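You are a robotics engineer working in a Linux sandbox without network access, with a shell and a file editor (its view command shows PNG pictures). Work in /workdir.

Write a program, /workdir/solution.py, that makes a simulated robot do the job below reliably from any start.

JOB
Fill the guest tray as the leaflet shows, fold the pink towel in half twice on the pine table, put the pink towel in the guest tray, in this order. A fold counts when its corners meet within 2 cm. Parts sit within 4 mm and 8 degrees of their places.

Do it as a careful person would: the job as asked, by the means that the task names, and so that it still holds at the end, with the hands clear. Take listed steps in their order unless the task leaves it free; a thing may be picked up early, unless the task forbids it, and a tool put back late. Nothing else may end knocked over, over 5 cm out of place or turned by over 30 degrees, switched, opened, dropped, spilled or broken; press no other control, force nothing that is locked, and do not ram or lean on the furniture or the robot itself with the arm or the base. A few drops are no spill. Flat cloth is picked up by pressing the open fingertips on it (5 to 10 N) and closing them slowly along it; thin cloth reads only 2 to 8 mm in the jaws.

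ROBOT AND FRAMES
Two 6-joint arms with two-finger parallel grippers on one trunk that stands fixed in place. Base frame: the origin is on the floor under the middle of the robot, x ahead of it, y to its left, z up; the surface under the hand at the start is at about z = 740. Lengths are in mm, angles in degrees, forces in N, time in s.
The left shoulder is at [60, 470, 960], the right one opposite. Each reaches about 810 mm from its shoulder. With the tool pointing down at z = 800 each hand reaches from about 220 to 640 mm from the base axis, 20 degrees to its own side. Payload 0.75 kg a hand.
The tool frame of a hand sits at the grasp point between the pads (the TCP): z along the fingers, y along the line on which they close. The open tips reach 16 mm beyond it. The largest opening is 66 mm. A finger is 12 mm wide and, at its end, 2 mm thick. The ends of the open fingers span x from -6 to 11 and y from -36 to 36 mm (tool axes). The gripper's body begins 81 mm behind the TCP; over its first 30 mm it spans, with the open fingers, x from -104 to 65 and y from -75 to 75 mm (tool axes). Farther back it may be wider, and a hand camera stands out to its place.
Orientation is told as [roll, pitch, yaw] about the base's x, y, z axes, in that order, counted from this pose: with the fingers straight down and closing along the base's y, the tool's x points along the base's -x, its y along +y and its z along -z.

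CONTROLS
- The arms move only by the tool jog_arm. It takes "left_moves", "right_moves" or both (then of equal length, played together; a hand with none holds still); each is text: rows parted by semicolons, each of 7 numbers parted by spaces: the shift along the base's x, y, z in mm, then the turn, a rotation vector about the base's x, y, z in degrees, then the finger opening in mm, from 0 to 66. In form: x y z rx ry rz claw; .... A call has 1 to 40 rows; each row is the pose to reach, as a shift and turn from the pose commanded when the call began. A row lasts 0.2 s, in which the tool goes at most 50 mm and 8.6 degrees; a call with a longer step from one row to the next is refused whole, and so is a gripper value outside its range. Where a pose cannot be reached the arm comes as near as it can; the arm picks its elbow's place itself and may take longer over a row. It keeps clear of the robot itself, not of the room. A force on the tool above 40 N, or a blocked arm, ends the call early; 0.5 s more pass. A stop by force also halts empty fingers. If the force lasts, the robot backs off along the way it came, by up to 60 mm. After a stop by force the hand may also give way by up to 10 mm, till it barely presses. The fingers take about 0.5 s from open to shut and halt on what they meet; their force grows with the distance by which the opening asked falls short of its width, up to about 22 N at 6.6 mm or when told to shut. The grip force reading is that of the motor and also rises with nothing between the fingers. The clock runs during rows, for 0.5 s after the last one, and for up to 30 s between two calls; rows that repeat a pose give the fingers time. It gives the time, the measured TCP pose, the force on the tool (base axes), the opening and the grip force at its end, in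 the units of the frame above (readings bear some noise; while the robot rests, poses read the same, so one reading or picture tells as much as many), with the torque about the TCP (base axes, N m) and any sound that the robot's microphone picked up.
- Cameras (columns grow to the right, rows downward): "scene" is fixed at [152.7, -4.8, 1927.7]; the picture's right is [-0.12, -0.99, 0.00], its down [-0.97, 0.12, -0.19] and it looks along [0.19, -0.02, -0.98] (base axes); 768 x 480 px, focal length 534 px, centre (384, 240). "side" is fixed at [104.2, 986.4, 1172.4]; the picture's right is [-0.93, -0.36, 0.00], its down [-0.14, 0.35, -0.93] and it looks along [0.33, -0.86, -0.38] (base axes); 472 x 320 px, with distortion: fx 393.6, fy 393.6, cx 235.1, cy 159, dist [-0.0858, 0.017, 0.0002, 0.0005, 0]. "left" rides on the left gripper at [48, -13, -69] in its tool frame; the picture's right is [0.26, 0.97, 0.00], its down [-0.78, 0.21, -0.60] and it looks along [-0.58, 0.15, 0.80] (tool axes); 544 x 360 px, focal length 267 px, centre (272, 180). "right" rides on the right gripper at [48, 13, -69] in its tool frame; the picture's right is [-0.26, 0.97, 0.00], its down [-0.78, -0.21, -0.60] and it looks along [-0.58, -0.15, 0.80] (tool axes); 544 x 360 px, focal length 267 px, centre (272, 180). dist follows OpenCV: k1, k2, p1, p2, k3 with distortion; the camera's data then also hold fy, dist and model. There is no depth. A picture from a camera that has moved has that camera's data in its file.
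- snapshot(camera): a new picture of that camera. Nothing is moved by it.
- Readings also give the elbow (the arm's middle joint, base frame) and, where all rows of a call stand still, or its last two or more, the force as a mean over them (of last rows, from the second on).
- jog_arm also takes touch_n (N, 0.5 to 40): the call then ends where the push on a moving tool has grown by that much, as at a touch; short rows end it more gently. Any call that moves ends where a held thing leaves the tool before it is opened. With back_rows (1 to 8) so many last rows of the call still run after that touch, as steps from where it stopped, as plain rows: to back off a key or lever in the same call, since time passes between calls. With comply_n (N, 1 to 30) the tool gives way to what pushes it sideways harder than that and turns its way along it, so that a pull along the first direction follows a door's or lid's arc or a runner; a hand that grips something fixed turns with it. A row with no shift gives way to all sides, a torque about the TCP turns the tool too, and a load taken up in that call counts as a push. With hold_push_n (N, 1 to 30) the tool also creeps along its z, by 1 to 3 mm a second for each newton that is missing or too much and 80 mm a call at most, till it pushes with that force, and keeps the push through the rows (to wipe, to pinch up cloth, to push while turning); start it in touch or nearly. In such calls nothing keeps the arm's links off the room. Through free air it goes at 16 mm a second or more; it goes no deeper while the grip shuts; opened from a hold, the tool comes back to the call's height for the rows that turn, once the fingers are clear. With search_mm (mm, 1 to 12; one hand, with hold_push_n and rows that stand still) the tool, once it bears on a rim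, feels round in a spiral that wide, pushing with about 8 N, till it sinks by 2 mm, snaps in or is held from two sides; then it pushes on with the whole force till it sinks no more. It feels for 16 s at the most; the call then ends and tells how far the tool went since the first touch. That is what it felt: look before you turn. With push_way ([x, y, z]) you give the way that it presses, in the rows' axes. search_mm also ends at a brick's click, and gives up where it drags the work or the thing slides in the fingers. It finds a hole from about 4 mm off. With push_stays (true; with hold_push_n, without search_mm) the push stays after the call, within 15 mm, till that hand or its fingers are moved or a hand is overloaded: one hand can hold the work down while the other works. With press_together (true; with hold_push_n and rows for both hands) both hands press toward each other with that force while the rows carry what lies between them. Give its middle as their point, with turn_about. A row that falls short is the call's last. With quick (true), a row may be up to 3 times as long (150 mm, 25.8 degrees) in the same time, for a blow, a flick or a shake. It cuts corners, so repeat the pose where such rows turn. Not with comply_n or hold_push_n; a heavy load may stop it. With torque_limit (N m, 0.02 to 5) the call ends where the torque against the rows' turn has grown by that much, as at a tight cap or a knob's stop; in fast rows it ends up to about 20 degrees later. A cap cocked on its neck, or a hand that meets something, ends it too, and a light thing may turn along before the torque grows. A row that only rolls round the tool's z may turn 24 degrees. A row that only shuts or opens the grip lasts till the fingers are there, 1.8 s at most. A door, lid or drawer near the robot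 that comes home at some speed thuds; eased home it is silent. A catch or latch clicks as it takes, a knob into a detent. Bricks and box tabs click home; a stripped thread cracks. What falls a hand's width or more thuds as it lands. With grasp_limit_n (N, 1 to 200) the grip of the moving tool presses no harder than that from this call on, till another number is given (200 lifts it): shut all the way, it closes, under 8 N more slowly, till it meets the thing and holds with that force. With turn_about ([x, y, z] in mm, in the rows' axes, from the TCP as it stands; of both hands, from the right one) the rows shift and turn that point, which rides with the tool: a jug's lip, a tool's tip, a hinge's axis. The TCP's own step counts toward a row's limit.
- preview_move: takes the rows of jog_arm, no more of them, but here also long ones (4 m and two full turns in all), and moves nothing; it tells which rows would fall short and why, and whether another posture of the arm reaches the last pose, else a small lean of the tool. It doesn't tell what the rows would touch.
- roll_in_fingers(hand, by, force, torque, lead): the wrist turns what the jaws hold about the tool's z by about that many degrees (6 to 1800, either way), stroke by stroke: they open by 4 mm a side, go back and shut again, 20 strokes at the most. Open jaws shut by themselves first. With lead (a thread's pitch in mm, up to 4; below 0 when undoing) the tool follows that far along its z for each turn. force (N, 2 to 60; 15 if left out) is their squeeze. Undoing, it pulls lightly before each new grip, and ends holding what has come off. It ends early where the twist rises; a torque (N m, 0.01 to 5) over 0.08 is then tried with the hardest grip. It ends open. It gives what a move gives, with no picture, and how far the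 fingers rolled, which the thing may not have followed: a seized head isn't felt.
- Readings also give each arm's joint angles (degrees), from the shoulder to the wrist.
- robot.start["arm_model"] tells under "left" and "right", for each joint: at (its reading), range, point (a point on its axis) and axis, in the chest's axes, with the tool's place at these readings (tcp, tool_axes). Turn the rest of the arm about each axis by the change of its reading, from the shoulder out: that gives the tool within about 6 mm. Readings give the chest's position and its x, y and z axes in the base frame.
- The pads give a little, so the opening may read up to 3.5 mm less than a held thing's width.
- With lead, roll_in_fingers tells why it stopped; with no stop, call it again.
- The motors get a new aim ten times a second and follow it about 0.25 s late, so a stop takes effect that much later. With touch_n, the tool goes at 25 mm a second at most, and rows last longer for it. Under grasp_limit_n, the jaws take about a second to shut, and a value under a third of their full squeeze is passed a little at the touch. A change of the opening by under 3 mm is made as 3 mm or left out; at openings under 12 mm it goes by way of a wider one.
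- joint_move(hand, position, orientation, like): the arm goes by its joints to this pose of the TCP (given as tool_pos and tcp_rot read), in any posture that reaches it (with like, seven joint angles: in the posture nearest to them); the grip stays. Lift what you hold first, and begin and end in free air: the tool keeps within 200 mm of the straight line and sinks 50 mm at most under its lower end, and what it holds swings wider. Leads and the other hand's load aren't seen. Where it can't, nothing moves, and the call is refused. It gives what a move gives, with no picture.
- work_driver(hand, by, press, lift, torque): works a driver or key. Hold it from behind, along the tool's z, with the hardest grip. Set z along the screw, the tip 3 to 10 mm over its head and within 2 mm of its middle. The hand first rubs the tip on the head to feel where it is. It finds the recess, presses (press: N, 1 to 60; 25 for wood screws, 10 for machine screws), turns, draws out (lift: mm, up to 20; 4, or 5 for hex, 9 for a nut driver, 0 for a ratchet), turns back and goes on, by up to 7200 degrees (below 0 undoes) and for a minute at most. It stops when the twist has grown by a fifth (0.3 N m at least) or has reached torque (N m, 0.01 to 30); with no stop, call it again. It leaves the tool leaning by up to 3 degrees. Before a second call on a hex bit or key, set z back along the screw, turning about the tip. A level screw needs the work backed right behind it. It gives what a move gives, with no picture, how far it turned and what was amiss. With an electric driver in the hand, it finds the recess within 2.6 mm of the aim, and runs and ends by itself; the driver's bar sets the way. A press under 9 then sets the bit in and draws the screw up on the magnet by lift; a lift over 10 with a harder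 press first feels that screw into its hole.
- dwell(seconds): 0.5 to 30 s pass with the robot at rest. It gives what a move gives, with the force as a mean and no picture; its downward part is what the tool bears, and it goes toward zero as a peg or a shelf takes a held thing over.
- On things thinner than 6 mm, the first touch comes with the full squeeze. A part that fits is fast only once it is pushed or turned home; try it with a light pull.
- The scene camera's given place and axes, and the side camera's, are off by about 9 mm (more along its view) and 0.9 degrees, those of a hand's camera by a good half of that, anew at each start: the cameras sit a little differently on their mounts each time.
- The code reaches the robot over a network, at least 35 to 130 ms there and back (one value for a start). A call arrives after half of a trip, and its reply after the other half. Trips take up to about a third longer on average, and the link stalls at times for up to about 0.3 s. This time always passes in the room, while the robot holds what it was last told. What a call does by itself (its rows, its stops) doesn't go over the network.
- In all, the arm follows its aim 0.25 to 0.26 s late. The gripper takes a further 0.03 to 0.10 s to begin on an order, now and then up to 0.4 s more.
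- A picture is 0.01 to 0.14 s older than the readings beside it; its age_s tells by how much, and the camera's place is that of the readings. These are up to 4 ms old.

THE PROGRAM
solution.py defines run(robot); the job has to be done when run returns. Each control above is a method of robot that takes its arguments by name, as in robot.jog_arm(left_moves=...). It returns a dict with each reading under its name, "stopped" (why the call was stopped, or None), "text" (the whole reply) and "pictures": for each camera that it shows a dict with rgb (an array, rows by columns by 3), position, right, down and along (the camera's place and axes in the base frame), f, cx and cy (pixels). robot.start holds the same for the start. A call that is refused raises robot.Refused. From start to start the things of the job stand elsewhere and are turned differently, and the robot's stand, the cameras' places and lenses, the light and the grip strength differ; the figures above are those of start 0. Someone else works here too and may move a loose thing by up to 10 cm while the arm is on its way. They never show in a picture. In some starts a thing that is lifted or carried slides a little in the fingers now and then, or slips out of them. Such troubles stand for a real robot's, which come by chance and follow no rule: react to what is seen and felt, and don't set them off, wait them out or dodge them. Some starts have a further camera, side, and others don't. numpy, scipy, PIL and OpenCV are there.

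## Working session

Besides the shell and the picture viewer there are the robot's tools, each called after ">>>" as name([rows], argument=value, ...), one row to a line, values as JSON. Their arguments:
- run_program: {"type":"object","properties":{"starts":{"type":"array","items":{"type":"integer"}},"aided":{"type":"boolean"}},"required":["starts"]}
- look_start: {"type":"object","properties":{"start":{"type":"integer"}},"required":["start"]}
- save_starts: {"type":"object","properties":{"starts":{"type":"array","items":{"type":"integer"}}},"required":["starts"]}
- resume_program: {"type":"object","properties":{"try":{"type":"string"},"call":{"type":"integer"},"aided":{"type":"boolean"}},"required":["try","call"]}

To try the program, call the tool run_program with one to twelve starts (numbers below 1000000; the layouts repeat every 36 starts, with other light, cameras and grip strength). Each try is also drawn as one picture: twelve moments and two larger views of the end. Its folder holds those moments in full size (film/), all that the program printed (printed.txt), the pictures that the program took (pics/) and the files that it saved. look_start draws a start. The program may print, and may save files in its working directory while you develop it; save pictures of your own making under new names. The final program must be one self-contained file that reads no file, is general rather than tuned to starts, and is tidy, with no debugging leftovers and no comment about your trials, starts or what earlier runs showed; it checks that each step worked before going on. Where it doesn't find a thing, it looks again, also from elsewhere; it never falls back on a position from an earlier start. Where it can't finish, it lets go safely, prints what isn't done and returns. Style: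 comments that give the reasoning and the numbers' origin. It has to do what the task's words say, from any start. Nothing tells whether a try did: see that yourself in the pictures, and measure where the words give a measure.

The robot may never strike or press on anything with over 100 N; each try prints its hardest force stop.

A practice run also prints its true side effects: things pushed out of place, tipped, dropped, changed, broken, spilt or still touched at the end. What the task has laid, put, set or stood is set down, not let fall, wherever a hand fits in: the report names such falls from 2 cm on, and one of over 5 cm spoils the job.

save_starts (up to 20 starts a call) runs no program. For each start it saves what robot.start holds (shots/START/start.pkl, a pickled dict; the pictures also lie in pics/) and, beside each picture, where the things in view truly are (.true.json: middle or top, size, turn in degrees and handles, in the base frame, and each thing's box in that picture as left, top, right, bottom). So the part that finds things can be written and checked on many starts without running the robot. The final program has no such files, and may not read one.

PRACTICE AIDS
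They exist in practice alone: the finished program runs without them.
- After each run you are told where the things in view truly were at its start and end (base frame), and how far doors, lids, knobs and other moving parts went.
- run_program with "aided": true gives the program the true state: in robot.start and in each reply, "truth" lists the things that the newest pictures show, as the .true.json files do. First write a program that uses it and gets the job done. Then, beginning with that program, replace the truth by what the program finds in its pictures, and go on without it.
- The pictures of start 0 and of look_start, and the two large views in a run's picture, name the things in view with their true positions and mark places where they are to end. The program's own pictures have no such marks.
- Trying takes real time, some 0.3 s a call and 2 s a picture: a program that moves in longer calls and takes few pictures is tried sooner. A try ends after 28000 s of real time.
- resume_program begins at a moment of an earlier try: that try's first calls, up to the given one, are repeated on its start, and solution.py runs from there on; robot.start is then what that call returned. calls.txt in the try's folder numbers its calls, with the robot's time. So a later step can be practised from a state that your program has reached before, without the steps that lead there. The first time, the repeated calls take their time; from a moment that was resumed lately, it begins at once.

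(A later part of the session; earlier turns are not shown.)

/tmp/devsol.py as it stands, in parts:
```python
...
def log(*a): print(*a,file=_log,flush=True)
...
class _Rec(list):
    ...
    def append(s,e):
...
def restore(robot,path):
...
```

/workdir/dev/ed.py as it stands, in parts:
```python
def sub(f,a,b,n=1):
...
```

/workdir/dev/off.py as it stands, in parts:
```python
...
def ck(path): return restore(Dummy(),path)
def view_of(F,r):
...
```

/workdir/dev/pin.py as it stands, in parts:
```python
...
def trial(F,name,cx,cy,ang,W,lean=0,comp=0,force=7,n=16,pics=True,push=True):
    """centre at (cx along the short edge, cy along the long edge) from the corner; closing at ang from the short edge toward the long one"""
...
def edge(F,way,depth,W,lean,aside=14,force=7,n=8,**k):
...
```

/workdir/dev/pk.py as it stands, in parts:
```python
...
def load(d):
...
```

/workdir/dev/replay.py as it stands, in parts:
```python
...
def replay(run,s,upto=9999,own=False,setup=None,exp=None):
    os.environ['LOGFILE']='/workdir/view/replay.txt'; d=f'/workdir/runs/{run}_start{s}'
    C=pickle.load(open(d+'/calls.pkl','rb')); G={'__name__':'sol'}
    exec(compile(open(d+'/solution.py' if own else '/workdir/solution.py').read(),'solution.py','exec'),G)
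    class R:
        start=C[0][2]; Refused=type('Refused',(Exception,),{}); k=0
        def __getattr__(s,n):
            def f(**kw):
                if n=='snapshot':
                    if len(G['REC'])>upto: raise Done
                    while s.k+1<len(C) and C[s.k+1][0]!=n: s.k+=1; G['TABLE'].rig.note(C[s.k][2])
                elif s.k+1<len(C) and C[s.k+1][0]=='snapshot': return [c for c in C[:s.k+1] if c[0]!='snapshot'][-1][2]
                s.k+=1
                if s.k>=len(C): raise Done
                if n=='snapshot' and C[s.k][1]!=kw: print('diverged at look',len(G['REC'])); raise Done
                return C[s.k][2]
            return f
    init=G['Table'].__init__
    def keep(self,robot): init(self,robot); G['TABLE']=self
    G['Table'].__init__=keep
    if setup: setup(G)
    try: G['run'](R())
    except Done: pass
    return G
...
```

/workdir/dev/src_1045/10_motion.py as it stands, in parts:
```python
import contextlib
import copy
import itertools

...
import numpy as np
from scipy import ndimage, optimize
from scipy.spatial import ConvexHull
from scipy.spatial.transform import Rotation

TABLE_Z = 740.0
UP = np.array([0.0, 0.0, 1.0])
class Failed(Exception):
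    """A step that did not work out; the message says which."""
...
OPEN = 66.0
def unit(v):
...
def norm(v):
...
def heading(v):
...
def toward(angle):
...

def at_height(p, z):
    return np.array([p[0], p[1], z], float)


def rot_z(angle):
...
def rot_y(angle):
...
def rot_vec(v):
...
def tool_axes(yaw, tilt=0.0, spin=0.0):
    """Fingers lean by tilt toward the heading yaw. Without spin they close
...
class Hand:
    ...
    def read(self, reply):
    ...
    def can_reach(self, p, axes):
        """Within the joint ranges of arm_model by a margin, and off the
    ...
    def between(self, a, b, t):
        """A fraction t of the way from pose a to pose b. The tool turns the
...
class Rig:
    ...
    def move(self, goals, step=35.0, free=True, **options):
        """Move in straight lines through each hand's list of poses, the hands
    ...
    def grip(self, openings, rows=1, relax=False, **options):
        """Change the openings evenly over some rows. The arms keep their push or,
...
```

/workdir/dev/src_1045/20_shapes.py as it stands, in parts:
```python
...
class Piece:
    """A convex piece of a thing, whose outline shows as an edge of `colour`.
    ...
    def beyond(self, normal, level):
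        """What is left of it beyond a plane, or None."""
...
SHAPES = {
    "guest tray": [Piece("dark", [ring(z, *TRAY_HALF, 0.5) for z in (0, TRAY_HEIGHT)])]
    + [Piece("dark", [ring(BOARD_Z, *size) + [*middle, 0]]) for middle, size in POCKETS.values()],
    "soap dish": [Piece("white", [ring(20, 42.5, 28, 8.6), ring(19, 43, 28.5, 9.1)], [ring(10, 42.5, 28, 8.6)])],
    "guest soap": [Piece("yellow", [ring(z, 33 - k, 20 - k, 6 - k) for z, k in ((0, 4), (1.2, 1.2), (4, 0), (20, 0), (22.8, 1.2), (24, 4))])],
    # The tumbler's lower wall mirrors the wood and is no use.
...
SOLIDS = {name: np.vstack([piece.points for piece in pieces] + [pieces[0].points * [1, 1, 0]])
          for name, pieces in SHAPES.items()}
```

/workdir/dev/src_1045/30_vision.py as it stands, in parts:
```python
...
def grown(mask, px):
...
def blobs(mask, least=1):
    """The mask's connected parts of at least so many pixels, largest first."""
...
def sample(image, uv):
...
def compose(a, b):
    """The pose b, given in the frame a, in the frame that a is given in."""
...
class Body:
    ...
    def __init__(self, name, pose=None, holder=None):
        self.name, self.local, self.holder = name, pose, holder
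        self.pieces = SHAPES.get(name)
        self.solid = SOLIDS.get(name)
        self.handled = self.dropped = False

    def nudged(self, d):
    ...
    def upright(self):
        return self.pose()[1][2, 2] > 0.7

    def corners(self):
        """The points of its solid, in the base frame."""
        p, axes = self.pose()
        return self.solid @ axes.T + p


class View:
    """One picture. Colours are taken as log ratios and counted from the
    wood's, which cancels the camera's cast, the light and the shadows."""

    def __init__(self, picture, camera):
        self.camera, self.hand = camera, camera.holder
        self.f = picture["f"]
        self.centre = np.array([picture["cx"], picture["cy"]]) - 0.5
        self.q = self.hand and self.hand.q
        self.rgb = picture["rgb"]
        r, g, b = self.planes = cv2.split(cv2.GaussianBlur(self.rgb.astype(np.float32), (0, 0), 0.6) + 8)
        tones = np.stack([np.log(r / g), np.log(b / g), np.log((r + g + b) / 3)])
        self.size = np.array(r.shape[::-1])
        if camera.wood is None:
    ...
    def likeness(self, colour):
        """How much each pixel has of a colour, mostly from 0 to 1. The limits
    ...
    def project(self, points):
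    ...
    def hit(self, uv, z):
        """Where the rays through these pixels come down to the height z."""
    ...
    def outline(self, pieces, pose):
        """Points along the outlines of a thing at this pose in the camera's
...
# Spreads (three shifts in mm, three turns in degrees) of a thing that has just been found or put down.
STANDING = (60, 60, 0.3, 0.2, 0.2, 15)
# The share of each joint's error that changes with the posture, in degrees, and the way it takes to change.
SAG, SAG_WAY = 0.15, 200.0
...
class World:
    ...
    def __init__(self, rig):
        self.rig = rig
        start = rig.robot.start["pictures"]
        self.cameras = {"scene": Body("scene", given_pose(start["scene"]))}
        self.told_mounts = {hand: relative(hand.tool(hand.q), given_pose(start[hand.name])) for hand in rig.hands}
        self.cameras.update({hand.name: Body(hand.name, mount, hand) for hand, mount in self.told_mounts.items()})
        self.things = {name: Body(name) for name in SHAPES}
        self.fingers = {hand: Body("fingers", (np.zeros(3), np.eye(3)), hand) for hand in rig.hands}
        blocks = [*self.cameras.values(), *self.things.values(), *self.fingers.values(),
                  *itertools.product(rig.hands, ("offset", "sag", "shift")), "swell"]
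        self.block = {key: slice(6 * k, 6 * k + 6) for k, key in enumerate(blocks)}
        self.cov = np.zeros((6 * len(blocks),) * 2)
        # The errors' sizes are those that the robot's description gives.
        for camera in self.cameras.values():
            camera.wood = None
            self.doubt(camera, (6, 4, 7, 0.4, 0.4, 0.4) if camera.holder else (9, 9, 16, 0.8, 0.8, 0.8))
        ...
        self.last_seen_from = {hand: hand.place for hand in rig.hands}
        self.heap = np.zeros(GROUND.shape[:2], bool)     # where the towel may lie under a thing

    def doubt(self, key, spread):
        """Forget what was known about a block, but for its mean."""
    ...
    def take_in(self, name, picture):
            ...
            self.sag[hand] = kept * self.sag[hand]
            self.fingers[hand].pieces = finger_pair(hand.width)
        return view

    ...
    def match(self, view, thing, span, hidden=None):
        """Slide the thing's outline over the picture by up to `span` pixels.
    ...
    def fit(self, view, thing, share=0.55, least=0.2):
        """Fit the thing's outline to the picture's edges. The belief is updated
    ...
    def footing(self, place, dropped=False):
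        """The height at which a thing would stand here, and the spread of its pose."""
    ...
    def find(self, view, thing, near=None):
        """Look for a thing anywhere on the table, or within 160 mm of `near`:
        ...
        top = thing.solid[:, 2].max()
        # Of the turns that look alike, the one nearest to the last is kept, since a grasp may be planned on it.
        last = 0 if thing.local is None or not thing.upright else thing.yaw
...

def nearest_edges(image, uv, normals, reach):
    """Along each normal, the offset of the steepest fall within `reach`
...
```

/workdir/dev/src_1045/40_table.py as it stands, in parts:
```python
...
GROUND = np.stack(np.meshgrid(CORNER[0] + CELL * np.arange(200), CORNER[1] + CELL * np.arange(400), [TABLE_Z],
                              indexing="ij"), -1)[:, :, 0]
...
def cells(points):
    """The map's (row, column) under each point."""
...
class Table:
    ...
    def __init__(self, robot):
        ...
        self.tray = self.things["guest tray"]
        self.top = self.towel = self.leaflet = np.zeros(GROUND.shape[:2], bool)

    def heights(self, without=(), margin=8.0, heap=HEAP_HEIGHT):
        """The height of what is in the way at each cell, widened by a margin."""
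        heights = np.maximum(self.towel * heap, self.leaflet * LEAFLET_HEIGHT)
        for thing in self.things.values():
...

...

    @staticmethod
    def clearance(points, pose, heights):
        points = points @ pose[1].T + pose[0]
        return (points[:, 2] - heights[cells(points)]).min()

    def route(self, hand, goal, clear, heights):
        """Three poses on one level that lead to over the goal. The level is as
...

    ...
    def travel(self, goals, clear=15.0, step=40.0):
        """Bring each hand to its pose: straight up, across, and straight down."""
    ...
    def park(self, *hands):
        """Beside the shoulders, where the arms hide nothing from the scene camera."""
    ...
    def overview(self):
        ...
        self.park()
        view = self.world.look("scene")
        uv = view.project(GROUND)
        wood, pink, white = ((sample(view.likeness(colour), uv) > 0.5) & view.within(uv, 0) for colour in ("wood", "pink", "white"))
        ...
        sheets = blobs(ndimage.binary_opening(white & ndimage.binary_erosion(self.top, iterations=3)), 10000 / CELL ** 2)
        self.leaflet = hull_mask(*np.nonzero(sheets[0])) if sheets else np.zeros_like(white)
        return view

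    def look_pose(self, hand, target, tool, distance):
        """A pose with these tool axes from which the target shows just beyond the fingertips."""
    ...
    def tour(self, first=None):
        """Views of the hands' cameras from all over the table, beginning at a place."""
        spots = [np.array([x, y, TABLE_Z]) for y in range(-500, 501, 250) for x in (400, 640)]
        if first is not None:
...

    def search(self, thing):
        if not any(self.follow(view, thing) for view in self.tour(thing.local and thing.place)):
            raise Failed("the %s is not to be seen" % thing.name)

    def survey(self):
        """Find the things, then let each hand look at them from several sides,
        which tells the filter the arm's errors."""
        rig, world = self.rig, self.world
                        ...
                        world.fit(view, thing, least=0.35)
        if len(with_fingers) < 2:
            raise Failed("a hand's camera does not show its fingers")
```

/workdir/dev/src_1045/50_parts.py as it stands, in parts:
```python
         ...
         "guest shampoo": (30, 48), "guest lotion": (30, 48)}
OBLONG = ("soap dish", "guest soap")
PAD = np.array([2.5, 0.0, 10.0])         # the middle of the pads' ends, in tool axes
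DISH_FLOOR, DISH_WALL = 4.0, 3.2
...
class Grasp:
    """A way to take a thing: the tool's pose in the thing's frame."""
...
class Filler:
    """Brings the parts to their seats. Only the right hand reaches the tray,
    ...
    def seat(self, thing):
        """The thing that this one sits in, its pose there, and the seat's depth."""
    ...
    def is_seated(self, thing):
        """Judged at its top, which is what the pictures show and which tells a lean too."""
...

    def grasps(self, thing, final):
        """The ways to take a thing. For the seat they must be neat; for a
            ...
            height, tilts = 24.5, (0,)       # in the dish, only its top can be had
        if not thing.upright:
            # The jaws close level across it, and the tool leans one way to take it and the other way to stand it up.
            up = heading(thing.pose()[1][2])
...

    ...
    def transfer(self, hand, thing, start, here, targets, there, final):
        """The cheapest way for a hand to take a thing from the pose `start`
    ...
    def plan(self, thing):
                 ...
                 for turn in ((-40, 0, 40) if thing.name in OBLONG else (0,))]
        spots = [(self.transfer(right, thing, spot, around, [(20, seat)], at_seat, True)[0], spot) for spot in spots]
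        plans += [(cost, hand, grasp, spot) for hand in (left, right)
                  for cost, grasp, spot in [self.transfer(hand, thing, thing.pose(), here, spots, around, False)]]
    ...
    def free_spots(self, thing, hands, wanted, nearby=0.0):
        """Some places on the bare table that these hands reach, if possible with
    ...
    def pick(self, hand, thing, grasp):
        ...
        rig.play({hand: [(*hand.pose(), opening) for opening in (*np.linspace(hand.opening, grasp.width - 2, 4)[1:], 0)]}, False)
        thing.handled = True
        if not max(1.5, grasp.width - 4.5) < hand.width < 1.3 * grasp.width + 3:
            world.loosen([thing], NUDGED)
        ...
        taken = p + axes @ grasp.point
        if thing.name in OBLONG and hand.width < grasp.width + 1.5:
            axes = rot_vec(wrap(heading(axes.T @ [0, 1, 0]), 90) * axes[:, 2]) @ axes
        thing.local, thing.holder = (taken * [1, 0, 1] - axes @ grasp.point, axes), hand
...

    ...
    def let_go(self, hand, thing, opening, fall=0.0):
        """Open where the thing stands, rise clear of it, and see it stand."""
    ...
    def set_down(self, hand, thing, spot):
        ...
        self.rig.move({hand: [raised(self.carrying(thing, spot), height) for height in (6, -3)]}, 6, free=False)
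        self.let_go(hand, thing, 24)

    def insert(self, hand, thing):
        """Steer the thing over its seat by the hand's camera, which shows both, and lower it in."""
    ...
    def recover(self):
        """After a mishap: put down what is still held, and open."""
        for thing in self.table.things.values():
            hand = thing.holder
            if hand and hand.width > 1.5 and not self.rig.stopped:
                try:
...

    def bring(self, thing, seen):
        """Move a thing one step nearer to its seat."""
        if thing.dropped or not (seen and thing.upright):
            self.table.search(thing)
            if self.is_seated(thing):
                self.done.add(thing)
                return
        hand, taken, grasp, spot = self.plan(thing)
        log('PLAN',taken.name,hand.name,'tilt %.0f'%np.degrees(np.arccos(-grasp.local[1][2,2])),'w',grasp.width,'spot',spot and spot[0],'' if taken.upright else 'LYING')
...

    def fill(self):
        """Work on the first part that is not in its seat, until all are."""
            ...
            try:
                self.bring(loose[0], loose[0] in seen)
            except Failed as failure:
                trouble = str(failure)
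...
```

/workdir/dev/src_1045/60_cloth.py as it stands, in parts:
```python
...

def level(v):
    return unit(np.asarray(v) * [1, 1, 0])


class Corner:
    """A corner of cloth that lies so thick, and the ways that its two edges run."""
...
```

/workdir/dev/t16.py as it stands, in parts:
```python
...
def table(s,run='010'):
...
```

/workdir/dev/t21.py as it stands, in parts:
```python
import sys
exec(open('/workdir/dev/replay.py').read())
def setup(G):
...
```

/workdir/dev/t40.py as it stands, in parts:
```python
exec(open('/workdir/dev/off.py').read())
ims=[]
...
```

```bash
cd /workdir; cat > /tmp/e.py <<'E'
exec(open('/workdir/dev/ed.py').read())
sub('10_motion.py','import copy\n','')
sub('10_motion.py','from scipy import ndimage, optimize\nfrom scipy.spatial import ConvexHull\n','from scipy import ndimage\n')
sub('20_shapes.py','''          for name, pieces in SHAPES.items()}
''','''          for name, pieces in SHAPES.items()}
OBLONG = ("soap dish", "guest soap")
''')
sub('50_parts.py','OBLONG = ("soap dish", "guest soap")\n','')
sub('30_vision.py','''        self.pieces = SHAPES.get(name)
        self.solid = SOLIDS.get(name)
        self.handled = self.dropped = False
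''','''        self.shape, self.solid = SHAPES.get(name), SOLIDS.get(name)
        self.handled = self.dropped = False

    @property
    def on_edge(self):
        return self.name in OBLONG and self.local is not None and not self.upright

    @property
    def pieces(self):
        """On its edge, a thing shows all of its outline."""
        return [Piece(self.shape[0].colour, [self.solid])] if self.on_edge else self.shape
''')
sub('30_vision.py','self.fingers[hand].pieces = finger_pair','self.fingers[hand].shape = finger_pair')
sub('30_vision.py','return self.pose()[1][2, 2] > 0.7','return self.pose()[1][2, 2] > 0.8')
between('30_vision.py','''        # Of the turns that look alike''','''def nearest_edges''','''        before, trials, stances = (thing.local, thing.holder, self.cov.copy()), [], thing.stances()
        colour = "brown" if tray else thing.shape[0].colour
        thing.holder = None
        for blob in blobs(view.likeness(colour) > 0.5, 15):
            middle = np.argwhere(blob).mean(0)[::-1]
            z, spread = (TABLE_Z, STANDING) if tray else self.footing(view.hit(middle, TABLE_Z + 0.8 * top), thing.dropped)
            place = at_height(view.hit(middle, z + 0.8 * top), z)
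            if not (150 < place[0] < 900 and abs(place[1]) < 800) or near is not None and norm(place - near) > 160:
                continue
            corners = view.project(np.vstack([piece.points for piece in thing.shape]) + place)
            size = blob.sum() / cv2.contourArea(cv2.convexHull(np.float32(corners)))
            # The leaflet and the walls have white patches too, but no wood round them. The tray's gloss is dull beside the dish.
            around = grown(blob, 7) & ~grown(blob, 3)
            wooden = np.max([view.likeness(other) for other in ("wood", "brown", "pink")], 0)[around].mean()
            wooden = wooden > max(0.25, 0.5 * (1 - view.likeness("robot")[around].mean()))
            log('    blob',thing.name,np.int32(place),'size %.2f light %.2f'%(size,np.median(view.light[blob])),wooden) if thing.dropped else 0
            if not 0.15 < size < 2.5 or near is None and not wooden or colour == "white" and np.median(view.light[blob]) < -0.3:
                continue
            for axes in stances:
                head, upright = 0.8 * top * axes[:, 2], axes[2, 2] > 0.8
                height = z + head[2] - (thing.solid @ axes[2]).min()
                thing.local = (view.hit(middle, height) - head, axes)
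                score, shift = self.match(view, thing, np.clip(0.5 * np.sqrt(blob.sum()), 4, 40))
                trials.append((score * (1 if upright else 0.9), (view.hit(middle + shift, height) - head, axes),
                               np.maximum(spread, TIPPED) if thing.on_edge else spread))
        for score, thing.local, spread in sorted(trials, key=lambda trial: -trial[0])[:2]:
            self.doubt(thing, spread)
            log('    trial %.2f'%score,np.int32(thing.place),thing.local[1][:,2]*10) if thing.dropped else 0
            if score > 0.2 and self.fit(view, thing, least=0.45):
                return True
        thing.local, thing.holder, self.cov = before
        return False


''')
sub('30_vision.py','''        return self.solid @ axes.T + p

''','''        return self.solid @ axes.T + p

    def stances(self):
        """The ways it may be turned. Of those that look alike, the one nearest
        to the last is taken, since a grasp may be planned on it."""
        last = self.yaw if self.local is not None and self.upright else 0
        if self.name == "guest tray":
            return [rot_z(yaw) for yaw in range(-45, 46, 3)]
        if self.name not in OBLONG:      # once touched, it may have toppled
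            return [rot_z(last)] + [rot_z(yaw) @ rot_y(90) for yaw in range(0, 360 * self.handled, 12)]
        # Once dropped, it may stand on a side or an end, or lean on something.
        tipped = [rot_vec(turn) for turn in ([90, 0, 0], [65, 0, 0], [42, 0, 0], [0, 90, 0])] * self.dropped
        return ([rot_z(last + yaw) for yaw in range(-90, 90, 10)]
                + [rot_z(yaw) @ axes for yaw in range(0, 360, 10) for axes in tipped])

''')
sub('30_vision.py','''STANDING = (60, 60, 0.3, 0.2, 0.2, 15)
''','''STANDING, TIPPED = (60, 60, 0.3, 0.2, 0.2, 15), (60, 60, 2, 8, 8, 15)
''')
sub('40_table.py','''        spots = [np.array([x, y, TABLE_Z]) for y in range(-500, 501, 250) for x in (400, 640)]''','''        spots = [np.array([x, y, TABLE_Z]) for y in range(500, -501, -250) for x in (400, 640)]''')
between('40_table.py','    def search(self, thing):','    def survey','''    def search(self, thing):
        """Look for a thing with the hands' cameras. How a dropped one lies is judged afresh."""
        look = self.world.find if thing.dropped else self.follow
        if not any(look(view, thing) for view in self.tour(thing.local and thing.place)):
            raise Failed("the %s is not to be seen" % thing.name)

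''')
sub('40_table.py','''        if len(with_fingers) < 2:''','''        if len(with_fingers) < 2:''')
# grasps on edge
sub('50_parts.py','''        if not thing.upright:
            # The jaws close level''','''        if thing.on_edge:
            # The jaws close on the two faces, at the upper edge.
            down, size = self.lower_edge(thing), thing.solid.max(0)
            for side, tilt, along, gap in itertools.product((-1, 1), range(-32, 33, 8), (-0.7, 0, 0.7), (28, 12)):
                ahead = rot_z(tilt) @ down
                point = size * (0.5 * UP - down + along * np.cross(UP, down)) + 8 * down
                if not final:
                    yield Grasp(0.5 * abs(tilt) + 20 * abs(along) - 0.3 * (gap - 28), point,
                                np.array([side * np.cross(UP, ahead), side * UP, ahead]).T, size[2], size[2] + gap)
            return
        if not thing.upright:
            # The jaws close level''')
sub('50_parts.py','''    def grasps(self, thing, final):''','''    @staticmethod
    def lower_edge(thing):
        """The way toward the edge that a thing stands on, in its own axes."""
        return min((toward(angle) for angle in range(0, 360, 90)), key=lambda way: thing.pose()[1][2] @ way)

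    def grasps(self, thing, final):''')
sub('50_parts.py','''        spots = [(self.transfer(right, thing, spot, around, [(20, seat)], at_seat, True)[0], spot) for spot in spots]
''','''        if thing.on_edge:
            # It is stood on that edge again, leaning halfway to its base, and from there it falls flat.
            leaning = rot_vec(45 * np.cross(UP, self.lower_edge(thing)))
            spots = [(0, (place - (thing.solid @ leaning[2]).min() * UP, rot_z(yaw) @ leaning))
                     for place in self.free_spots(thing, (left, right), 60, 0.2) for yaw in range(0, 360, 45)]
        else:
            spots = [(self.transfer(right, thing, spot, around, [(20, seat)], at_seat, True)[0], spot) for spot in spots]
''')
sub('50_parts.py','''        if thing.name in OBLONG and hand.width < grasp.width + 1.5:
''','''        if thing.on_edge:
            axes = rot_vec(np.degrees(np.cross(axes[:, 2], [0, np.sign(axes[1, 2]), 0]))) @ axes
        elif thing.name in OBLONG and hand.width < grasp.width + 1.5:
''')
sub('50_parts.py','''        self.let_go(hand, thing, 24)

''','''        if thing.on_edge:
            # The lower finger is drawn out from under it.
            self.rig.grip({hand: hand.width + 20}, 3, relax=True)
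            self.rig.move({hand: [(hand.place - 35 * level(hand.axes[:, 2]), hand.axes)]}, 6)
            thing.local, thing.holder = (at_height(thing.place, TABLE_Z), rot_z(thing.yaw)), None
            self.world.doubt(thing, STANDING)
        else:
            self.let_go(hand, thing, 24)

''')
sub('50_parts.py','''    def bring(self, thing, seen):
        """Move a thing one step nearer to its seat."""
        if thing.dropped or not (seen and thing.upright):
            self.table.search(thing)
            if self.is_seated(thing):
                self.done.add(thing)
                return
''','''    def tell_faces(self, dish):
        """Standing on its edge, the dish has the same outline from both sides. But the
        hollow is unevenly shaded, and the base is not. Turns the belief the right way."""
        shades = {}
        for side in (1, -1):
            face = np.array([[x, y, 10 + 10 * side] for x in range(-34, 35, 4) for y in range(-22, 23, 2)])
            facing = heading(-side * dish.local[1][:, 2])
            poses = [(hand, self.table.look_pose(hand, dish.place, tool_axes(facing + turn, tilt), 220))
                     for turn in (0, -30, 30, -55, 55) for tilt in (0, -20) for hand in self.rig.hands]
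            for hand, pose in [(hand, pose) for hand, pose in poses if hand.can_reach(*pose)][:1]:
                self.table.park(*(other for other in self.rig.hands if other is not hand))
                self.table.travel({hand: (*pose, OPEN)}, 40)
                view = self.world.look(hand.name)
                self.world.fit(view, dish)
                uv = view.project(face @ dish.local[1].T + dish.place)
                shades[side] = sample(view.light, uv).std(where=sample(view.likeness("white"), uv) > 0.5)
        log('   faces',shades)
        if shades.get(-1, 0.04) > shades.get(1, 0.04):
            dish.local = compose(dish.local, (20 * UP, rot_y(180)))

    def bring(self, thing, seen):
        """Move a thing one step nearer to its seat."""
        if thing.dropped or not (seen and thing.upright):
            self.table.search(thing)
            if self.is_seated(thing):
                self.done.add(thing)
                return
        if thing.name == "soap dish" and thing.local[1][2, 2] < 0.2:
            self.tell_faces(thing)
''')
sub('50_parts.py','''            try:
                self.bring(loose[0], loose[0] in seen)''','''            try:
                # Nothing is carried about while another part may stand in the way unseen.
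                for other in loose[1:]:
                    if other not in seen:
                        with contextlib.suppress(Failed):
                            self.table.search(other)
                self.bring(loose[0], loose[0] in seen)''')
sub('50_parts.py','''        for thing in self.table.things.values():
            hand = thing.holder
            if hand and hand.width > 1.5''','''        for thing in self.table.things.values():
            hand, thing.handled = thing.holder, True
            if hand and hand.width > 1.5''')
sub('50_parts.py','''        thing.handled = True
        if not max''','''        if not max''')
# level() is needed earlier
sub('60_cloth.py','''def level(v):
    return unit(np.asarray(v) * [1, 1, 0])


''','')
sub('10_motion.py','''def at_height(p, z):''','''def level(v):
    return unit(np.asarray(v) * [1, 1, 0])


def at_height(p, z):''')
E
python3 /tmp/e.py; grep -n "level" src/*.py | grep -v "level(" | head -30
cat > /tmp/mk.py <<'E'
exec(open('/workdir/dev/replay.py').read())
import sys
for s,upto in ((141,20),(153,14)):
    def setup(G):
        ov=G['Table'].overview
        def overview(self):
            self.park()
            if len(G['REC'])>upto:
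                print(s,'call',len(G['CALLS'])-1)
                with open('/workdir/runs/084_start%d/ck_slip.pkl'%s,'wb') as f: G['_P'](f).dump((len(G['CALLS'])-1,self))
                raise Done
            return ov(self)
        G['Table'].overview=overview
    replay('084',s,own=True,setup=setup)
E
python3 /tmp/mk.py
```

```text
src/10_motion.py:81:    level, across that heading, and the hand's camera looks along it."""
src/20_shapes.py:8:    """Points round a level circle, or round a rectangle with rounded corners."""
src/20_shapes.py:25:    def beyond(self, normal, level):
src/20_shapes.py:27:        depth = self.points @ normal - level
src/40_table.py:66:        """Three poses on one level that lead to over the goal. The level is as
src/40_table.py:73:            level = max(pose[0][2] + clear - self.clearance(points, pose, heights) for pose in poses)
src/40_table.py:74:            poses = [raised(pose, max(0, level - pose[0][2])) for pose in poses]
src/40_table.py:76:            return level + 0.1 * (norm(via[0] - start[0]) + norm(goal[0] - via[0])) + 1000 * awkward, [poses[0], poses[25], poses[-1]]
src/50_parts.py:83:            # The jaws close level across it, and the tool leans one way to take it and the other way to stand it up.
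src/50_parts.py:107:        blocked = [self.table.clearance(points, pose, level) < 3 for level in heights]
CRASH KeyError('pictures')
CRASH KeyError('pictures')
```

```bash
cd /workdir; python3 - <<'E'
s=open('dev/replay.py').read()
s=s.replace("    exec(compile(open(d+'/solution.py'","""    import sys; sys.path.insert(0,'/workdir/dev'); from pk import load
    for c,r in zip([c for c in C if c[0]=='snapshot'],load(os.path.basename(d))): c[2]['pictures']={r['cam']:r['pic']}
    exec(compile(open(d+'/solution.py'""")
open('dev/replay.py','w').write(s)
exec(open('/workdir/dev/ed.py').read())
sub('20_shapes.py','def beyond(self, normal, level):','def beyond(self, normal, offset):')
sub('20_shapes.py','@ normal - level','@ normal - offset')
sub('40_table.py','level = max(pose[0][2] + clear','z = max(pose[0][2] + clear')
sub('40_table.py','max(0, level - pose[0][2])','max(0, z - pose[0][2])')
sub('40_table.py','return level + 0.1','return z + 0.1')
sub('50_parts.py','pose, level) < 3 for level in heights]','pose, one) < 3 for one in heights]')
E
python3 /tmp/mk.py
```

```text
141 call 68
153 call 40
```

```bash
cd /workdir; cat > dev/t41.py <<'E'
import sys
exec(open('/workdir/dev/off.py').read())
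def log(*a): print(*a)
def fixup(T):
    for b in [*T.world.things.values(),*T.world.cameras.values(),*T.world.fingers.values()]:
        if 'pieces' in b.__dict__: b.shape=b.__dict__.pop('pieces')
for s,looks in ((141,(21,22,23,24,25,27)),(153,(15,16,17,19,22))):
    R=load('084_start%d'%s)
    for n in looks:
        T=ck('/workdir/runs/084_start%d/ck_slip.pkl'%s); fixup(T)
        for t in R[n]['truth'] or []:
            if 'top' not in t: TRUTH[t['name']]=t
        d=T.things['soap dish']; v=view_of(T,R[n]); t0=time.time()
        ok=T.world.find(v,d); print(s,n,ok,'%.1fs'%(time.time()-t0),d.local[1][:,2]*10)
E
python3 dev/t41.py
```

```text
    blob soap dish [ 742 -358  740] size 13.98 light 0.18 True
    blob soap dish [290 536 740] size 5.74 light -0.23 True
    blob soap dish [ 715 -781  740] size 0.94 light -0.30 True
    blob soap dish [ 575 -751  740] size 0.73 light -0.67 True
    blob soap dish [ 338 -136  740] size 0.53 light 0.36 True
    blob soap dish [ 836 -375  740] size 0.38 light -0.23 False
    blob soap dish [238 -21 740] size 0.24 light -0.60 True
    blob soap dish [528 408 740] size 0.24 light -0.22 True
    blob soap dish [ 806 -757  740] size 0.21 light -0.64 True
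    blob soap dish [201 340 740] size 0.13 light -0.69 False
    blob soap dish [ 255 -599  740] size 0.14 light -0.45 True
    blob soap dish [669 365 740] size 0.08 light 0.14 True
    blob soap dish [ 260 -659  740] size 0.03 light -0.36 True
    blob soap dish [241 281 740] size 0.03 light -0.72 False
    trial 0.61 [ 332 -124  768] [ 3.4 -9.4  0. ]
   fit soap dish True 69/70/70 chi 1.3 sd 0.27 err [ 8.9  5.7 -0. ] yaw 0.6 tilt 91.2/90
141 21 True 1.9s [ 3.7 -9.3 -0.2]
    blob soap dish [183  15 740] size 5.97 light -0.30 True
    blob soap dish [ 793 -292  740] size 8.95 light 0.40 True
    blob soap dish [ 333 -130  740] size 0.50 light 0.41 True
    blob soap dish [ 244 -161  740] size 0.15 light -0.54 True
    blob soap dish [261 404 740] size 0.97 light -0.70 False
    blob soap dish [456  51 757] size 0.21 light 0.35 True
    blob soap dish [ 245 -134  740] size 0.02 light -0.62 False
    blob soap dish [535 171 740] size 0.10 light 0.14 True
    blob soap dish [548  33 757] size 0.04 light 0.29 True
    blob soap dish [ 698 -359  740] size 0.02 light -0.24 True
    blob soap dish [491 112 757] size 0.03 light 0.29 True
    blob soap dish [342 336 740] size 0.03 light -0.72 False
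    trial 0.43 [ 352 -136  740] [ 0.  0. 10.]
   fit soap dish False 25/57/70 chi 0.0 sd 0.20 
    trial 0.38 [ 341 -141  768] [-3.4  9.4  0. ]
   fit soap dish True 52/56/70 chi 0.4 sd 0.28 err [8.4 7.  0. ] yaw 1.5 tilt 90.3/90
141 22 True 1.4s [-3.8  9.2 -0.1]
    blob soap dish [220 149 740] size 3.58 light -0.07 True
    blob soap dish [ 835 -186  740] size 7.29 light 0.35 True
    blob soap dish [421 525 740] size 5.02 light -0.70 False
    blob soap dish [283  36 740] size 0.43 light 0.33 False
    blob soap dish [ 375 -121  740] size 0.11 light 0.42 True
    blob soap dish [438  46 757] size 0.25 light 0.31 True
    blob soap dish [677 378 740] size 0.28 light 0.30 True
    blob soap dish [382  -1 757] size 0.03 light 0.29 True
    blob soap dish [472 112 757] size 0.05 light 0.29 True
    blob soap dish [533 169 740] size 0.07 light 0.12 True
    blob soap dish [398   4 757] size 0.02 light 0.29 True
    blob soap dish [524 185 740] size 0.04 light 0.35 False
    blob soap dish [317 -63 740] size 0.00 light 0.32 False
    blob soap dish [372  66 757] size 0.01 light 0.28 True
    trial 0.31 [680 359 740] [ 0.  0. 10.]
   fit soap dish False 10/23/30 chi 0.0 sd 0.25 
    trial 0.28 [677 358 740] [ 0.  0. 10.]
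   fit soap dish False 11/23/30 chi 0.3 sd 0.39 
141 23 False 1.3s [ 0.  0. 10.]
    blob soap dish [563 237 740] size 9.01 light -0.65 False
    blob soap dish [ 805 -562  740] size 5.63 light 0.36 True
    blob soap dish [245 -67 740] size 0.58 light -0.36 True
    blob soap dish [ 335 -121  740] size 0.84 light 0.32 True
    blob soap dish [642   4 740] size 0.25 light -0.69 False
    blob soap dish [ 836 -607  740] size 0.06 light -0.58 True
    blob soap dish [379  -8 757] size 0.01 light 0.28 True
    trial 0.49 [ 355 -120  740] [ 0.  0. 10.]
   fit soap dish True 48/67/70 chi 0.1 sd 0.24 err [ 29.2  19.8 -18. ] yaw 0.5 tilt 0.0/90
141 24 True 1.1s [-0. -0. 10.]
    blob soap dish [ 349 -133  740] size 0.42 light 0.42 True
    blob soap dish [ 668 -330  740] size 1.65 light 0.40 True
    blob soap dish [ 676 -181  740] size 1.26 light 0.39 True
    blob soap dish [320 -56 740] size 0.06 light 0.32 False
    blob soap dish [556  39 757] size 0.21 light 0.32 True
    blob soap dish [ 719 -395  740] size 0.04 light -0.28 True
    blob soap dish [430  68 757] size 0.01 light 0.29 True
    blob soap dish [ 506 -305  757] size 0.00 light -0.68 True
    blob soap dish [323  -5 740] size 0.00 light 0.32 False
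    blob soap dish [501  54 757] size 0.00 light 0.28 True
    blob soap dish [579 120 740] size 0.01 light 0.27 True
    trial 0.56 [ 342 -142  768] [-3.4  9.4  0. ]
   fit soap dish True 42/46/46 chi 0.8 sd 0.29 err [10.3  6.7 -0.3] yaw 0.1 tilt 89.1/90
141 25 True 3.6s [-3.6  9.3  0.2]
    blob soap dish [175  -9 740] size 4.19 light -0.31 False
    blob soap dish [ 652 -309  740] size 1.95 light 0.40 True
    blob soap dish [ 339 -127  740] size 0.60 light 0.42 True
    blob soap dish [ 242 -162  740] size 0.18 light -0.51 True
    blob soap dish [239 463 740] size 0.43 light 0.07 True
    blob soap dish [435 124 757] size 0.32 light 0.32 True
    blob soap dish [ 837 -333  740] size 0.34 light 0.24 True
    blob soap dish [453  53 757] size 0.26 light 0.36 True
    blob soap dish [ 244 -134  740] size 0.03 light -0.59 False
    blob soap dish [386  -3 757] size 0.08 light 0.30 True
    blob soap dish [555  28 757] size 0.16 light 0.31 True
    blob soap dish [426 374 740] size 0.23 light 0.32 False
    blob soap dish [277 -63 740] size 0.04 light 0.32 False
    blob soap dish [679 379 740] size 0.33 light 0.32 True
    blob soap dish [381  79 757] size 0.04 light 0.32 True
    blob soap dish [536 172 740] size 0.09 light 0.12 False
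    blob soap dish [486 272 740] size 0.07 light 0.32 True
    blob soap dish [771 513 740] size 0.16 light 0.24 True
    blob soap dish [526 187 740] size 0.05 light 0.33 False
    blob soap dish [ 697 -359  740] size 0.02 light -0.23 True
    blob soap dish [416 255 740] size 0.02 light 0.32 False
    trial 0.53 [ 675 -310  740] [ 0.  0. 10.]
   fit soap dish True 37/48/65 chi 0.1 sd 0.18 err [ 344.2 -169.7  -18. ] yaw 30.4 tilt 0.0/90
141 27 True 5.0s [-0. -0. 10.]
    blob soap dish [439 685 740] size 33.57 light -0.40 True
    blob soap dish [ 208 -420  740] size 8.92 light -0.43 True
    blob soap dish [313 159 740] size 0.80 light 0.05 True
    blob soap dish [883 501 740] size 0.51 light 0.04 True
    blob soap dish [ 823 -381  740] size 0.30 light -0.00 True
    blob soap dish [ 873 -274  740] size 0.27 light -0.14 True
    blob soap dish [590 184 740] size 0.25 light -0.24 True
    blob soap dish [226 224 740] size 0.06 light -0.70 True
    blob soap dish [895 432 740] size 0.08 light -0.49 False
    blob soap dish [866 386 740] size 0.07 light -0.27 True
    blob soap dish [506  97 740] size 0.06 light 0.08 True
    trial 0.66 [895 489 740] [ 0.  0. 10.]
    trial 0.61 [895 489 740] [ 0.  0. 10.]
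153 15 False 2.4s [ 0.  0. 10.]
    blob soap dish [197  39 740] size 5.17 light -0.36 True
    blob soap dish [318 153 740] size 0.89 light -0.07 True
    blob soap dish [229 217 740] size 0.03 light -0.60 False
    blob soap dish [877 367 740] size 0.02 light -0.28 True
    blob soap dish [579 194 740] size 0.01 light -0.61 True
    trial 0.42 [320 136 740] [ 0.  0. 10.]
   fit soap dish True 38/44/70 chi 0.4 sd 0.34 err [  3.1 -19.2 -20. ] yaw -0.5 tilt 0.0/71
153 16 True 0.9s [ 0.  0. 10.]
    blob soap dish [205  57 740] size 0.90 light -0.30 False
    blob soap dish [313 166 740] size 0.84 light 0.02 True
    blob soap dish [585 156 740] size 0.04 light -0.50 True
    blob soap dish [ 216 -166  740] size 0.00 light -0.68 False
    trial 0.28 [303 171 759] [6.3 2.3 7.4]
   fit soap dish True 41/49/54 chi 0.1 sd 0.31 err [-5.9 13.4 -3.6] yaw 0.2 tilt 42.6/71
153 17 True 1.0s [6.2 2.8 7.4]
    blob soap dish [ 231 -677  740] size 0.19 light 0.09 False
    blob soap dish [ 423 -410  757] size 0.28 light -0.47 True
    blob soap dish [ 353 -492  757] size 0.20 light -0.45 True
    blob soap dish [ 350 -454  757] size 0.07 light -0.52 True
    blob soap dish [ 446 -522  757] size 0.12 light -0.35 True
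    blob soap dish [ 504 -485  757] size 0.08 light -0.48 True
    blob soap dish [ 446 -431  757] size 0.04 light -0.41 True
    blob soap dish [ 494 -430  757] size 0.03 light -0.43 True
    blob soap dish [ 434 -452  757] size 0.02 light -0.56 True
    blob soap dish [ 434 -495  757] size 0.02 light -0.55 True
    blob soap dish [ 372 -523  757] size 0.01 light -0.37 True
    blob soap dish [ 345 -523  757] size 0.01 light -0.33 True
    blob soap dish [ 361 -431  757] size 0.01 light -0.34 True
    blob soap dish [ 415 -434  757] size 0.01 light -0.31 True
    blob soap dish [ 252 -632  740] size 0.00 light 0.30 False
153 19 False 0.1s [ 0.  0. 10.]
    blob soap dish [ 232 -680  740] size 0.15 light 0.08 False
    blob soap dish [ 354 -492  757] size 0.19 light -0.46 True
    blob soap dish [ 419 -409  757] size 0.24 light -0.49 True
    blob soap dish [ 353 -455  757] size 0.07 light -0.54 True
    blob soap dish [ 459 -431  757] size 0.07 light -0.43 True
    blob soap dish [ 441 -522  757] size 0.06 light -0.39 True
    blob soap dish [ 502 -486  757] size 0.07 light -0.50 True
    blob soap dish [ 386 -432  757] size 0.02 light -0.40 True
    blob soap dish [ 339 -523  757] size 0.01 light -0.35 True
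    blob soap dish [ 371 -523  757] size 0.01 light -0.37 True
    blob soap dish [ 450 -422  757] size 0.02 light -0.56 True
    blob soap dish [ 505 -523  757] size 0.03 light -0.34 True
    blob soap dish [ 433 -452  757] size 0.01 light -0.57 True
    blob soap dish [ 434 -496  757] size 0.01 light -0.58 True
    blob soap dish [ 357 -432  757] size 0.01 light -0.38 True
    blob soap dish [ 395 -523  757] size 0.01 light -0.38 True
153 22 False 0.1s [ 0.  0. 10.]
```

```bash
cd /workdir; cat > /tmp/e.py <<'E'
exec(open('/workdir/dev/ed.py').read())
sub('30_vision.py','''        self.heap = np.zeros(GROUND.shape[:2], bool)     # where the towel may lie under a thing
''','''        # Maps of the table: where the towel may lie under a thing, and what the leaflet covers.
        self.heap = self.leaflet = np.zeros(GROUND.shape[:2], bool)
        self.scene = None                    # the scene camera's last view with the arms out of the way
''')
sub('40_table.py','self.top = self.towel = self.leaflet = np.zeros','self.top = self.towel = np.zeros')
sub('40_table.py','self.leaflet * LEAF','self.world.leaflet * LEAF')
sub('40_table.py','self.leaflet = hull_mask','self.world.leaflet = hull_mask')
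sub('40_table.py','''        view = self.world.look("scene")
        uv''','''        view = self.world.scene = self.world.look("scene")
        uv''')
sub('30_vision.py','''            if not (150 < place[0] < 900 and abs(place[1]) < 800) or near is not None and norm(place - near) > 160:
''','''            if (not (150 < place[0] < 850 and abs(place[1]) < 800) or self.leaflet[cells(place)]
                    or near is not None and norm(place - near) > 160):
''')
between('30_vision.py','''            # The leaflet and the walls have white''','''            for axes in stances:''','''            # The walls have white patches too, but no wood round them, and a pocket's gloss is darker than its board.
            around = grown(blob, 7) & ~grown(blob, 3) & ~(view.likeness("robot") > 0)
            wooden = np.max([view.likeness(other) for other in ("wood", "brown", "pink")], 0)[around].sum() > 0.5 * around.sum()
            dull = colour == "white" and (view.light[around] > np.median(view.light[blob]) + 0.15).sum() > 0.5 * around.sum()
            if not 0.15 < size < 2.5 or near is None and not wooden or dull:
                continue
''')
between('30_vision.py','''                trials.append((score * (1 if upright''','''        for score, thing.local, spread''','''                thing.local = (view.hit(middle + shift, height) - head, axes)
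                # One outline fits a flat thing as well as a tipped one that is nearer, so a second view has to agree.
                second = self.match(self.scene, thing, 2)[0] if thing.dropped and view.hand else 0
                trials.append((score * (1 if upright else 0.9) + second, thing.local, np.maximum(spread, TIPPED) if thing.on_edge else spread))
''')
E
python3 /tmp/e.py; cat > dev/t41.py <<'E'
import sys
exec(open('/workdir/dev/off.py').read())
def log(*a): print(*a)
def fixup(T):
    for b in [*T.world.things.values(),*T.world.cameras.values(),*T.world.fingers.values()]:
        if 'pieces' in b.__dict__: b.shape=b.__dict__.pop('pieces')
    T.world.leaflet=T.leaflet
for s,looks in ((141,(21,22,23,24,25,27)),(153,(15,16,17,19,22))):
    R=load('084_start%d'%s)
    for n in looks:
        T=ck('/workdir/runs/084_start%d/ck_slip.pkl'%s); fixup(T); T.world.scene=view_of(T,R[looks[0]])
        for t in R[n]['truth'] or []:
            if 'top' not in t: TRUTH[t['name']]=t
        d=T.things['soap dish']; v=view_of(T,R[n]); t0=time.time()
        ok=T.world.find(v,d); print(s,n,ok,'%.1fs'%(time.time()-t0),d.local[1][:,2]*10)
E
python3 dev/t41.py
```

```text
    trial 0.61 [ 332 -124  768] [ 3.4 -9.4  0. ]
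   fit soap dish True 69/70/70 chi 1.3 sd 0.27 err [ 8.9  5.7 -0. ] yaw 0.6 tilt 91.2/90
141 21 True 1.5s [ 3.7 -9.3 -0.2]
    trial 1.06 [ 341 -141  768] [-3.4  9.4  0. ]
   fit soap dish True 52/56/70 chi 0.4 sd 0.28 err [8.4 7.  0. ] yaw 1.5 tilt 90.3/90
141 22 True 1.6s [-3.8  9.2 -0.1]
    trial 0.31 [680 359 740] [ 0.  0. 10.]
   fit soap dish False 10/23/30 chi 0.0 sd 0.25 
    trial 0.31 [659 380 740] [ 0.  0. 10.]
   fit soap dish False 11/23/30 chi 1.1 sd 0.37 
141 23 False 1.5s [ 0.  0. 10.]
    trial 1.11 [ 339 -140  768] [-3.4  9.4  0. ]
   fit soap dish True 67/70/70 chi 0.7 sd 0.29 err [8.2 9.2 0.3] yaw 1.3 tilt 88.7/90
141 24 True 1.1s [-3.8  9.3  0.2]
    trial 1.24 [ 342 -142  768] [-3.4  9.4  0. ]
   fit soap dish True 42/46/46 chi 0.8 sd 0.29 err [10.3  6.7 -0.3] yaw 0.1 tilt 89.1/90
141 25 True 2.1s [-3.6  9.3  0.2]
    trial 1.16 [ 339 -141  768] [-3.4  9.4  0. ]
   fit soap dish True 60/70/70 chi 0.2 sd 0.25 err [7.8 6.6 0.6] yaw 1.3 tilt 90.1/90
141 27 True 4.0s [-3.8  9.2 -0. ]
    trial 0.61 [309 157 740] [ 0.  0. 10.]
   fit soap dish True 37/45/45 chi 1.1 sd 0.35 err [-10.3   2.6 -20. ] yaw -0.3 tilt 0.0/71
153 15 True 1.2s [ 0. -0. 10.]
    trial 0.78 [321 161 765] [-8.5 -3.1  4.2]
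   fit soap dish True 56/60/70 chi 1.6 sd 0.29 err [-7.1  1.9 -1.4] yaw 0.6 tilt 73.8/71
153 16 True 1.0s [-8.7 -4.1  2.8]
    trial 0.84 [311 162 740] [ 0.  0. 10.]
   fit soap dish False 29/43/50 chi 0.1 sd 0.28 
    trial 0.79 [312 165 740] [ 0.  0. 10.]
   fit soap dish False 24/44/44 chi 0.2 sd 0.30 
153 17 False 1.2s [ 0.  0. 10.]
    trial 0.27 [ 346 -479  757] [ 0.  0. 10.]
   fit soap dish True 44/50/70 chi 0.6 sd 0.17 err [  34.7 -631.8  -14.4] yaw 66.2 tilt 1.5/71
153 19 True 2.2s [-0.3 -0.  10. ]
    trial 0.24 [ 346 -479  757] [ 0.  0. 10.]
   fit soap dish True 41/46/70 chi 0.9 sd 0.12 err [  34.1 -632.   -14.9] yaw 66.3 tilt 4.6/71
153 22 True 1.9s [-0.8 -0.3 10. ]
```

```bash
cd /workdir; cat > /tmp/e.py <<'E'
exec(open('/workdir/dev/ed.py').read())
sub('30_vision.py',"and a pocket's gloss is darker than its board.","and the tray's gloss is darker than the wood.")
sub('30_vision.py','''dull = colour == "white" and (view.light[around] > np.median(view.light[blob]) + 0.15).sum() > 0.5 * around.sum()''','''dull = colour == "white" and z > TABLE_Z and np.median(view.light[blob]) < -0.3''')
E
python3 /tmp/e.py; cat > dev/exp34.py <<'E'
@guarded
def run(robot):
    s=int(os.getcwd().split('start')[-1])
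    T=restore(robot,'/workdir/runs/084_start%d/ck_slip.pkl'%s); T.side=False
    for b in [*T.world.things.values(),*T.world.cameras.values(),*T.world.fingers.values()]:
        if 'pieces' in b.__dict__: b.shape=b.__dict__.pop('pieces')
    T.world.leaflet=T.leaflet
    F=Filler(T); b=F.bring; n=[0]
    def bring(thing,seen):
        n[0]+=1
        if thing.name!='soap dish' or n[0]>6: raise SystemError
        b(thing,seen)
    F.bring=bring; F.fill()
E
dev/build.sh dev/exp34.py
```

```text
(no output)
```

>>> resume_program(try="084_start141", call=68, aided=true)

```text
start 141: the program ran to its end; ended at 237 s after 95 calls; force stops 0; side effects: none; picture: runs/085_start141/film.png
truly, at the start (base frame, mm): soap dish middle [404.0, 342.0, 750.0], turned -146.0 degrees; guest soap middle [668.0, 273.0, 752.0], turned -70.0 degrees; tumbler middle [513.0, 388.0, 784.0], turned 21.0 degrees; guest lotion middle [670.0, 358.0, 780.0], turned -163.0 degrees; guest shampoo middle [525.0, 164.0, 780.0], turned 116.0 degrees; pink towel middle [458.0, 51.0, 761.0], its own corners [[368.0, -19.0, 743.0], [472.0, -28.0, 749.0], [612.0, -25.0, 743.0], [384.0, 11.0, 804.0]], 26% lying open; pine table top [615.0, -50.0, 740.0], turned -90.0 degrees; guest tray top [445.0, -288.0, 745.0], turned -90.0 degrees; guest tray middle [445.0, -335.0, 752.0], turned -90.0 degrees
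truly, at the end (base frame, mm): soap dish middle [368.0, -432.0, 755.0], turned 90.0 degrees; guest soap middle [668.0, 273.0, 752.0], turned -70.0 degrees; tumbler middle [513.0, 388.0, 784.0], turned 21.0 degrees; guest lotion middle [670.0, 358.0, 780.0], turned -163.0 degrees; guest shampoo middle [525.0, 164.0, 780.0], turned 116.0 degrees; pink towel middle [459.0, 51.0, 762.0], its own corners [[373.0, -22.0, 743.0], [472.0, -28.0, 749.0], [612.0, -25.0, 743.0], [389.0, 11.0, 809.0]], 26% lying open; pine table top [615.0, -50.0, 740.0], turned -90.0 degrees; guest tray top [445.0, -288.0, 745.0], turned -90.0 degrees
```

>>> resume_program(try="084_start153", call=40, aided=true)

```text
start 153: the program ran to its end; ended at 165 s after 70 calls; force stops 0; side effects: none; picture: runs/086_start153/film.png
truly, at the start (base frame, mm): soap dish middle [343.0, 332.0, 750.0], turned 120.0 degrees; guest soap middle [460.0, 273.0, 752.0], turned 13.0 degrees; tumbler middle [580.0, 172.0, 784.0], turned 54.0 degrees; guest lotion middle [520.0, 100.0, 780.0], turned 3.0 degrees; guest shampoo middle [354.0, 156.0, 780.0], turned 180.0 degrees; pink towel middle [494.0, -70.0, 761.0], its own corners [[411.0, -148.0, 743.0], [507.0, -143.0, 747.0], [657.0, -103.0, 744.0], [426.0, -133.0, 801.0]], 27% lying open; pine table top [615.0, -100.0, 740.0], turned -90.0 degrees; guest tray top [445.0, -338.0, 745.0], turned -90.0 degrees; guest tray middle [445.0, -385.0, 752.0], turned -90.0 degrees
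truly, at the end (base frame, mm): soap dish middle [366.0, -480.0, 755.0], turned 90.0 degrees; guest soap middle [460.0, 273.0, 752.0], turned 13.0 degrees; tumbler middle [580.0, 172.0, 784.0], turned 54.0 degrees; guest lotion middle [520.0, 100.0, 780.0], turned 3.0 degrees; guest shampoo middle [354.0, 156.0, 780.0], turned 178.0 degrees; pink towel middle [494.0, -70.0, 761.0], its own corners [[411.0, -148.0, 743.0], [507.0, -143.0, 747.0], [657.0, -103.0, 744.0], [426.0, -133.0, 801.0]], 27% lying open; pine table top [615.0, -100.0, 740.0], turned -90.0 degrees; guest tray top [445.0, -335.0, 745.0], turned -90.0 degrees; guest tray middle [445.0, -382.0, 752.0], turned -90.0 degrees
```

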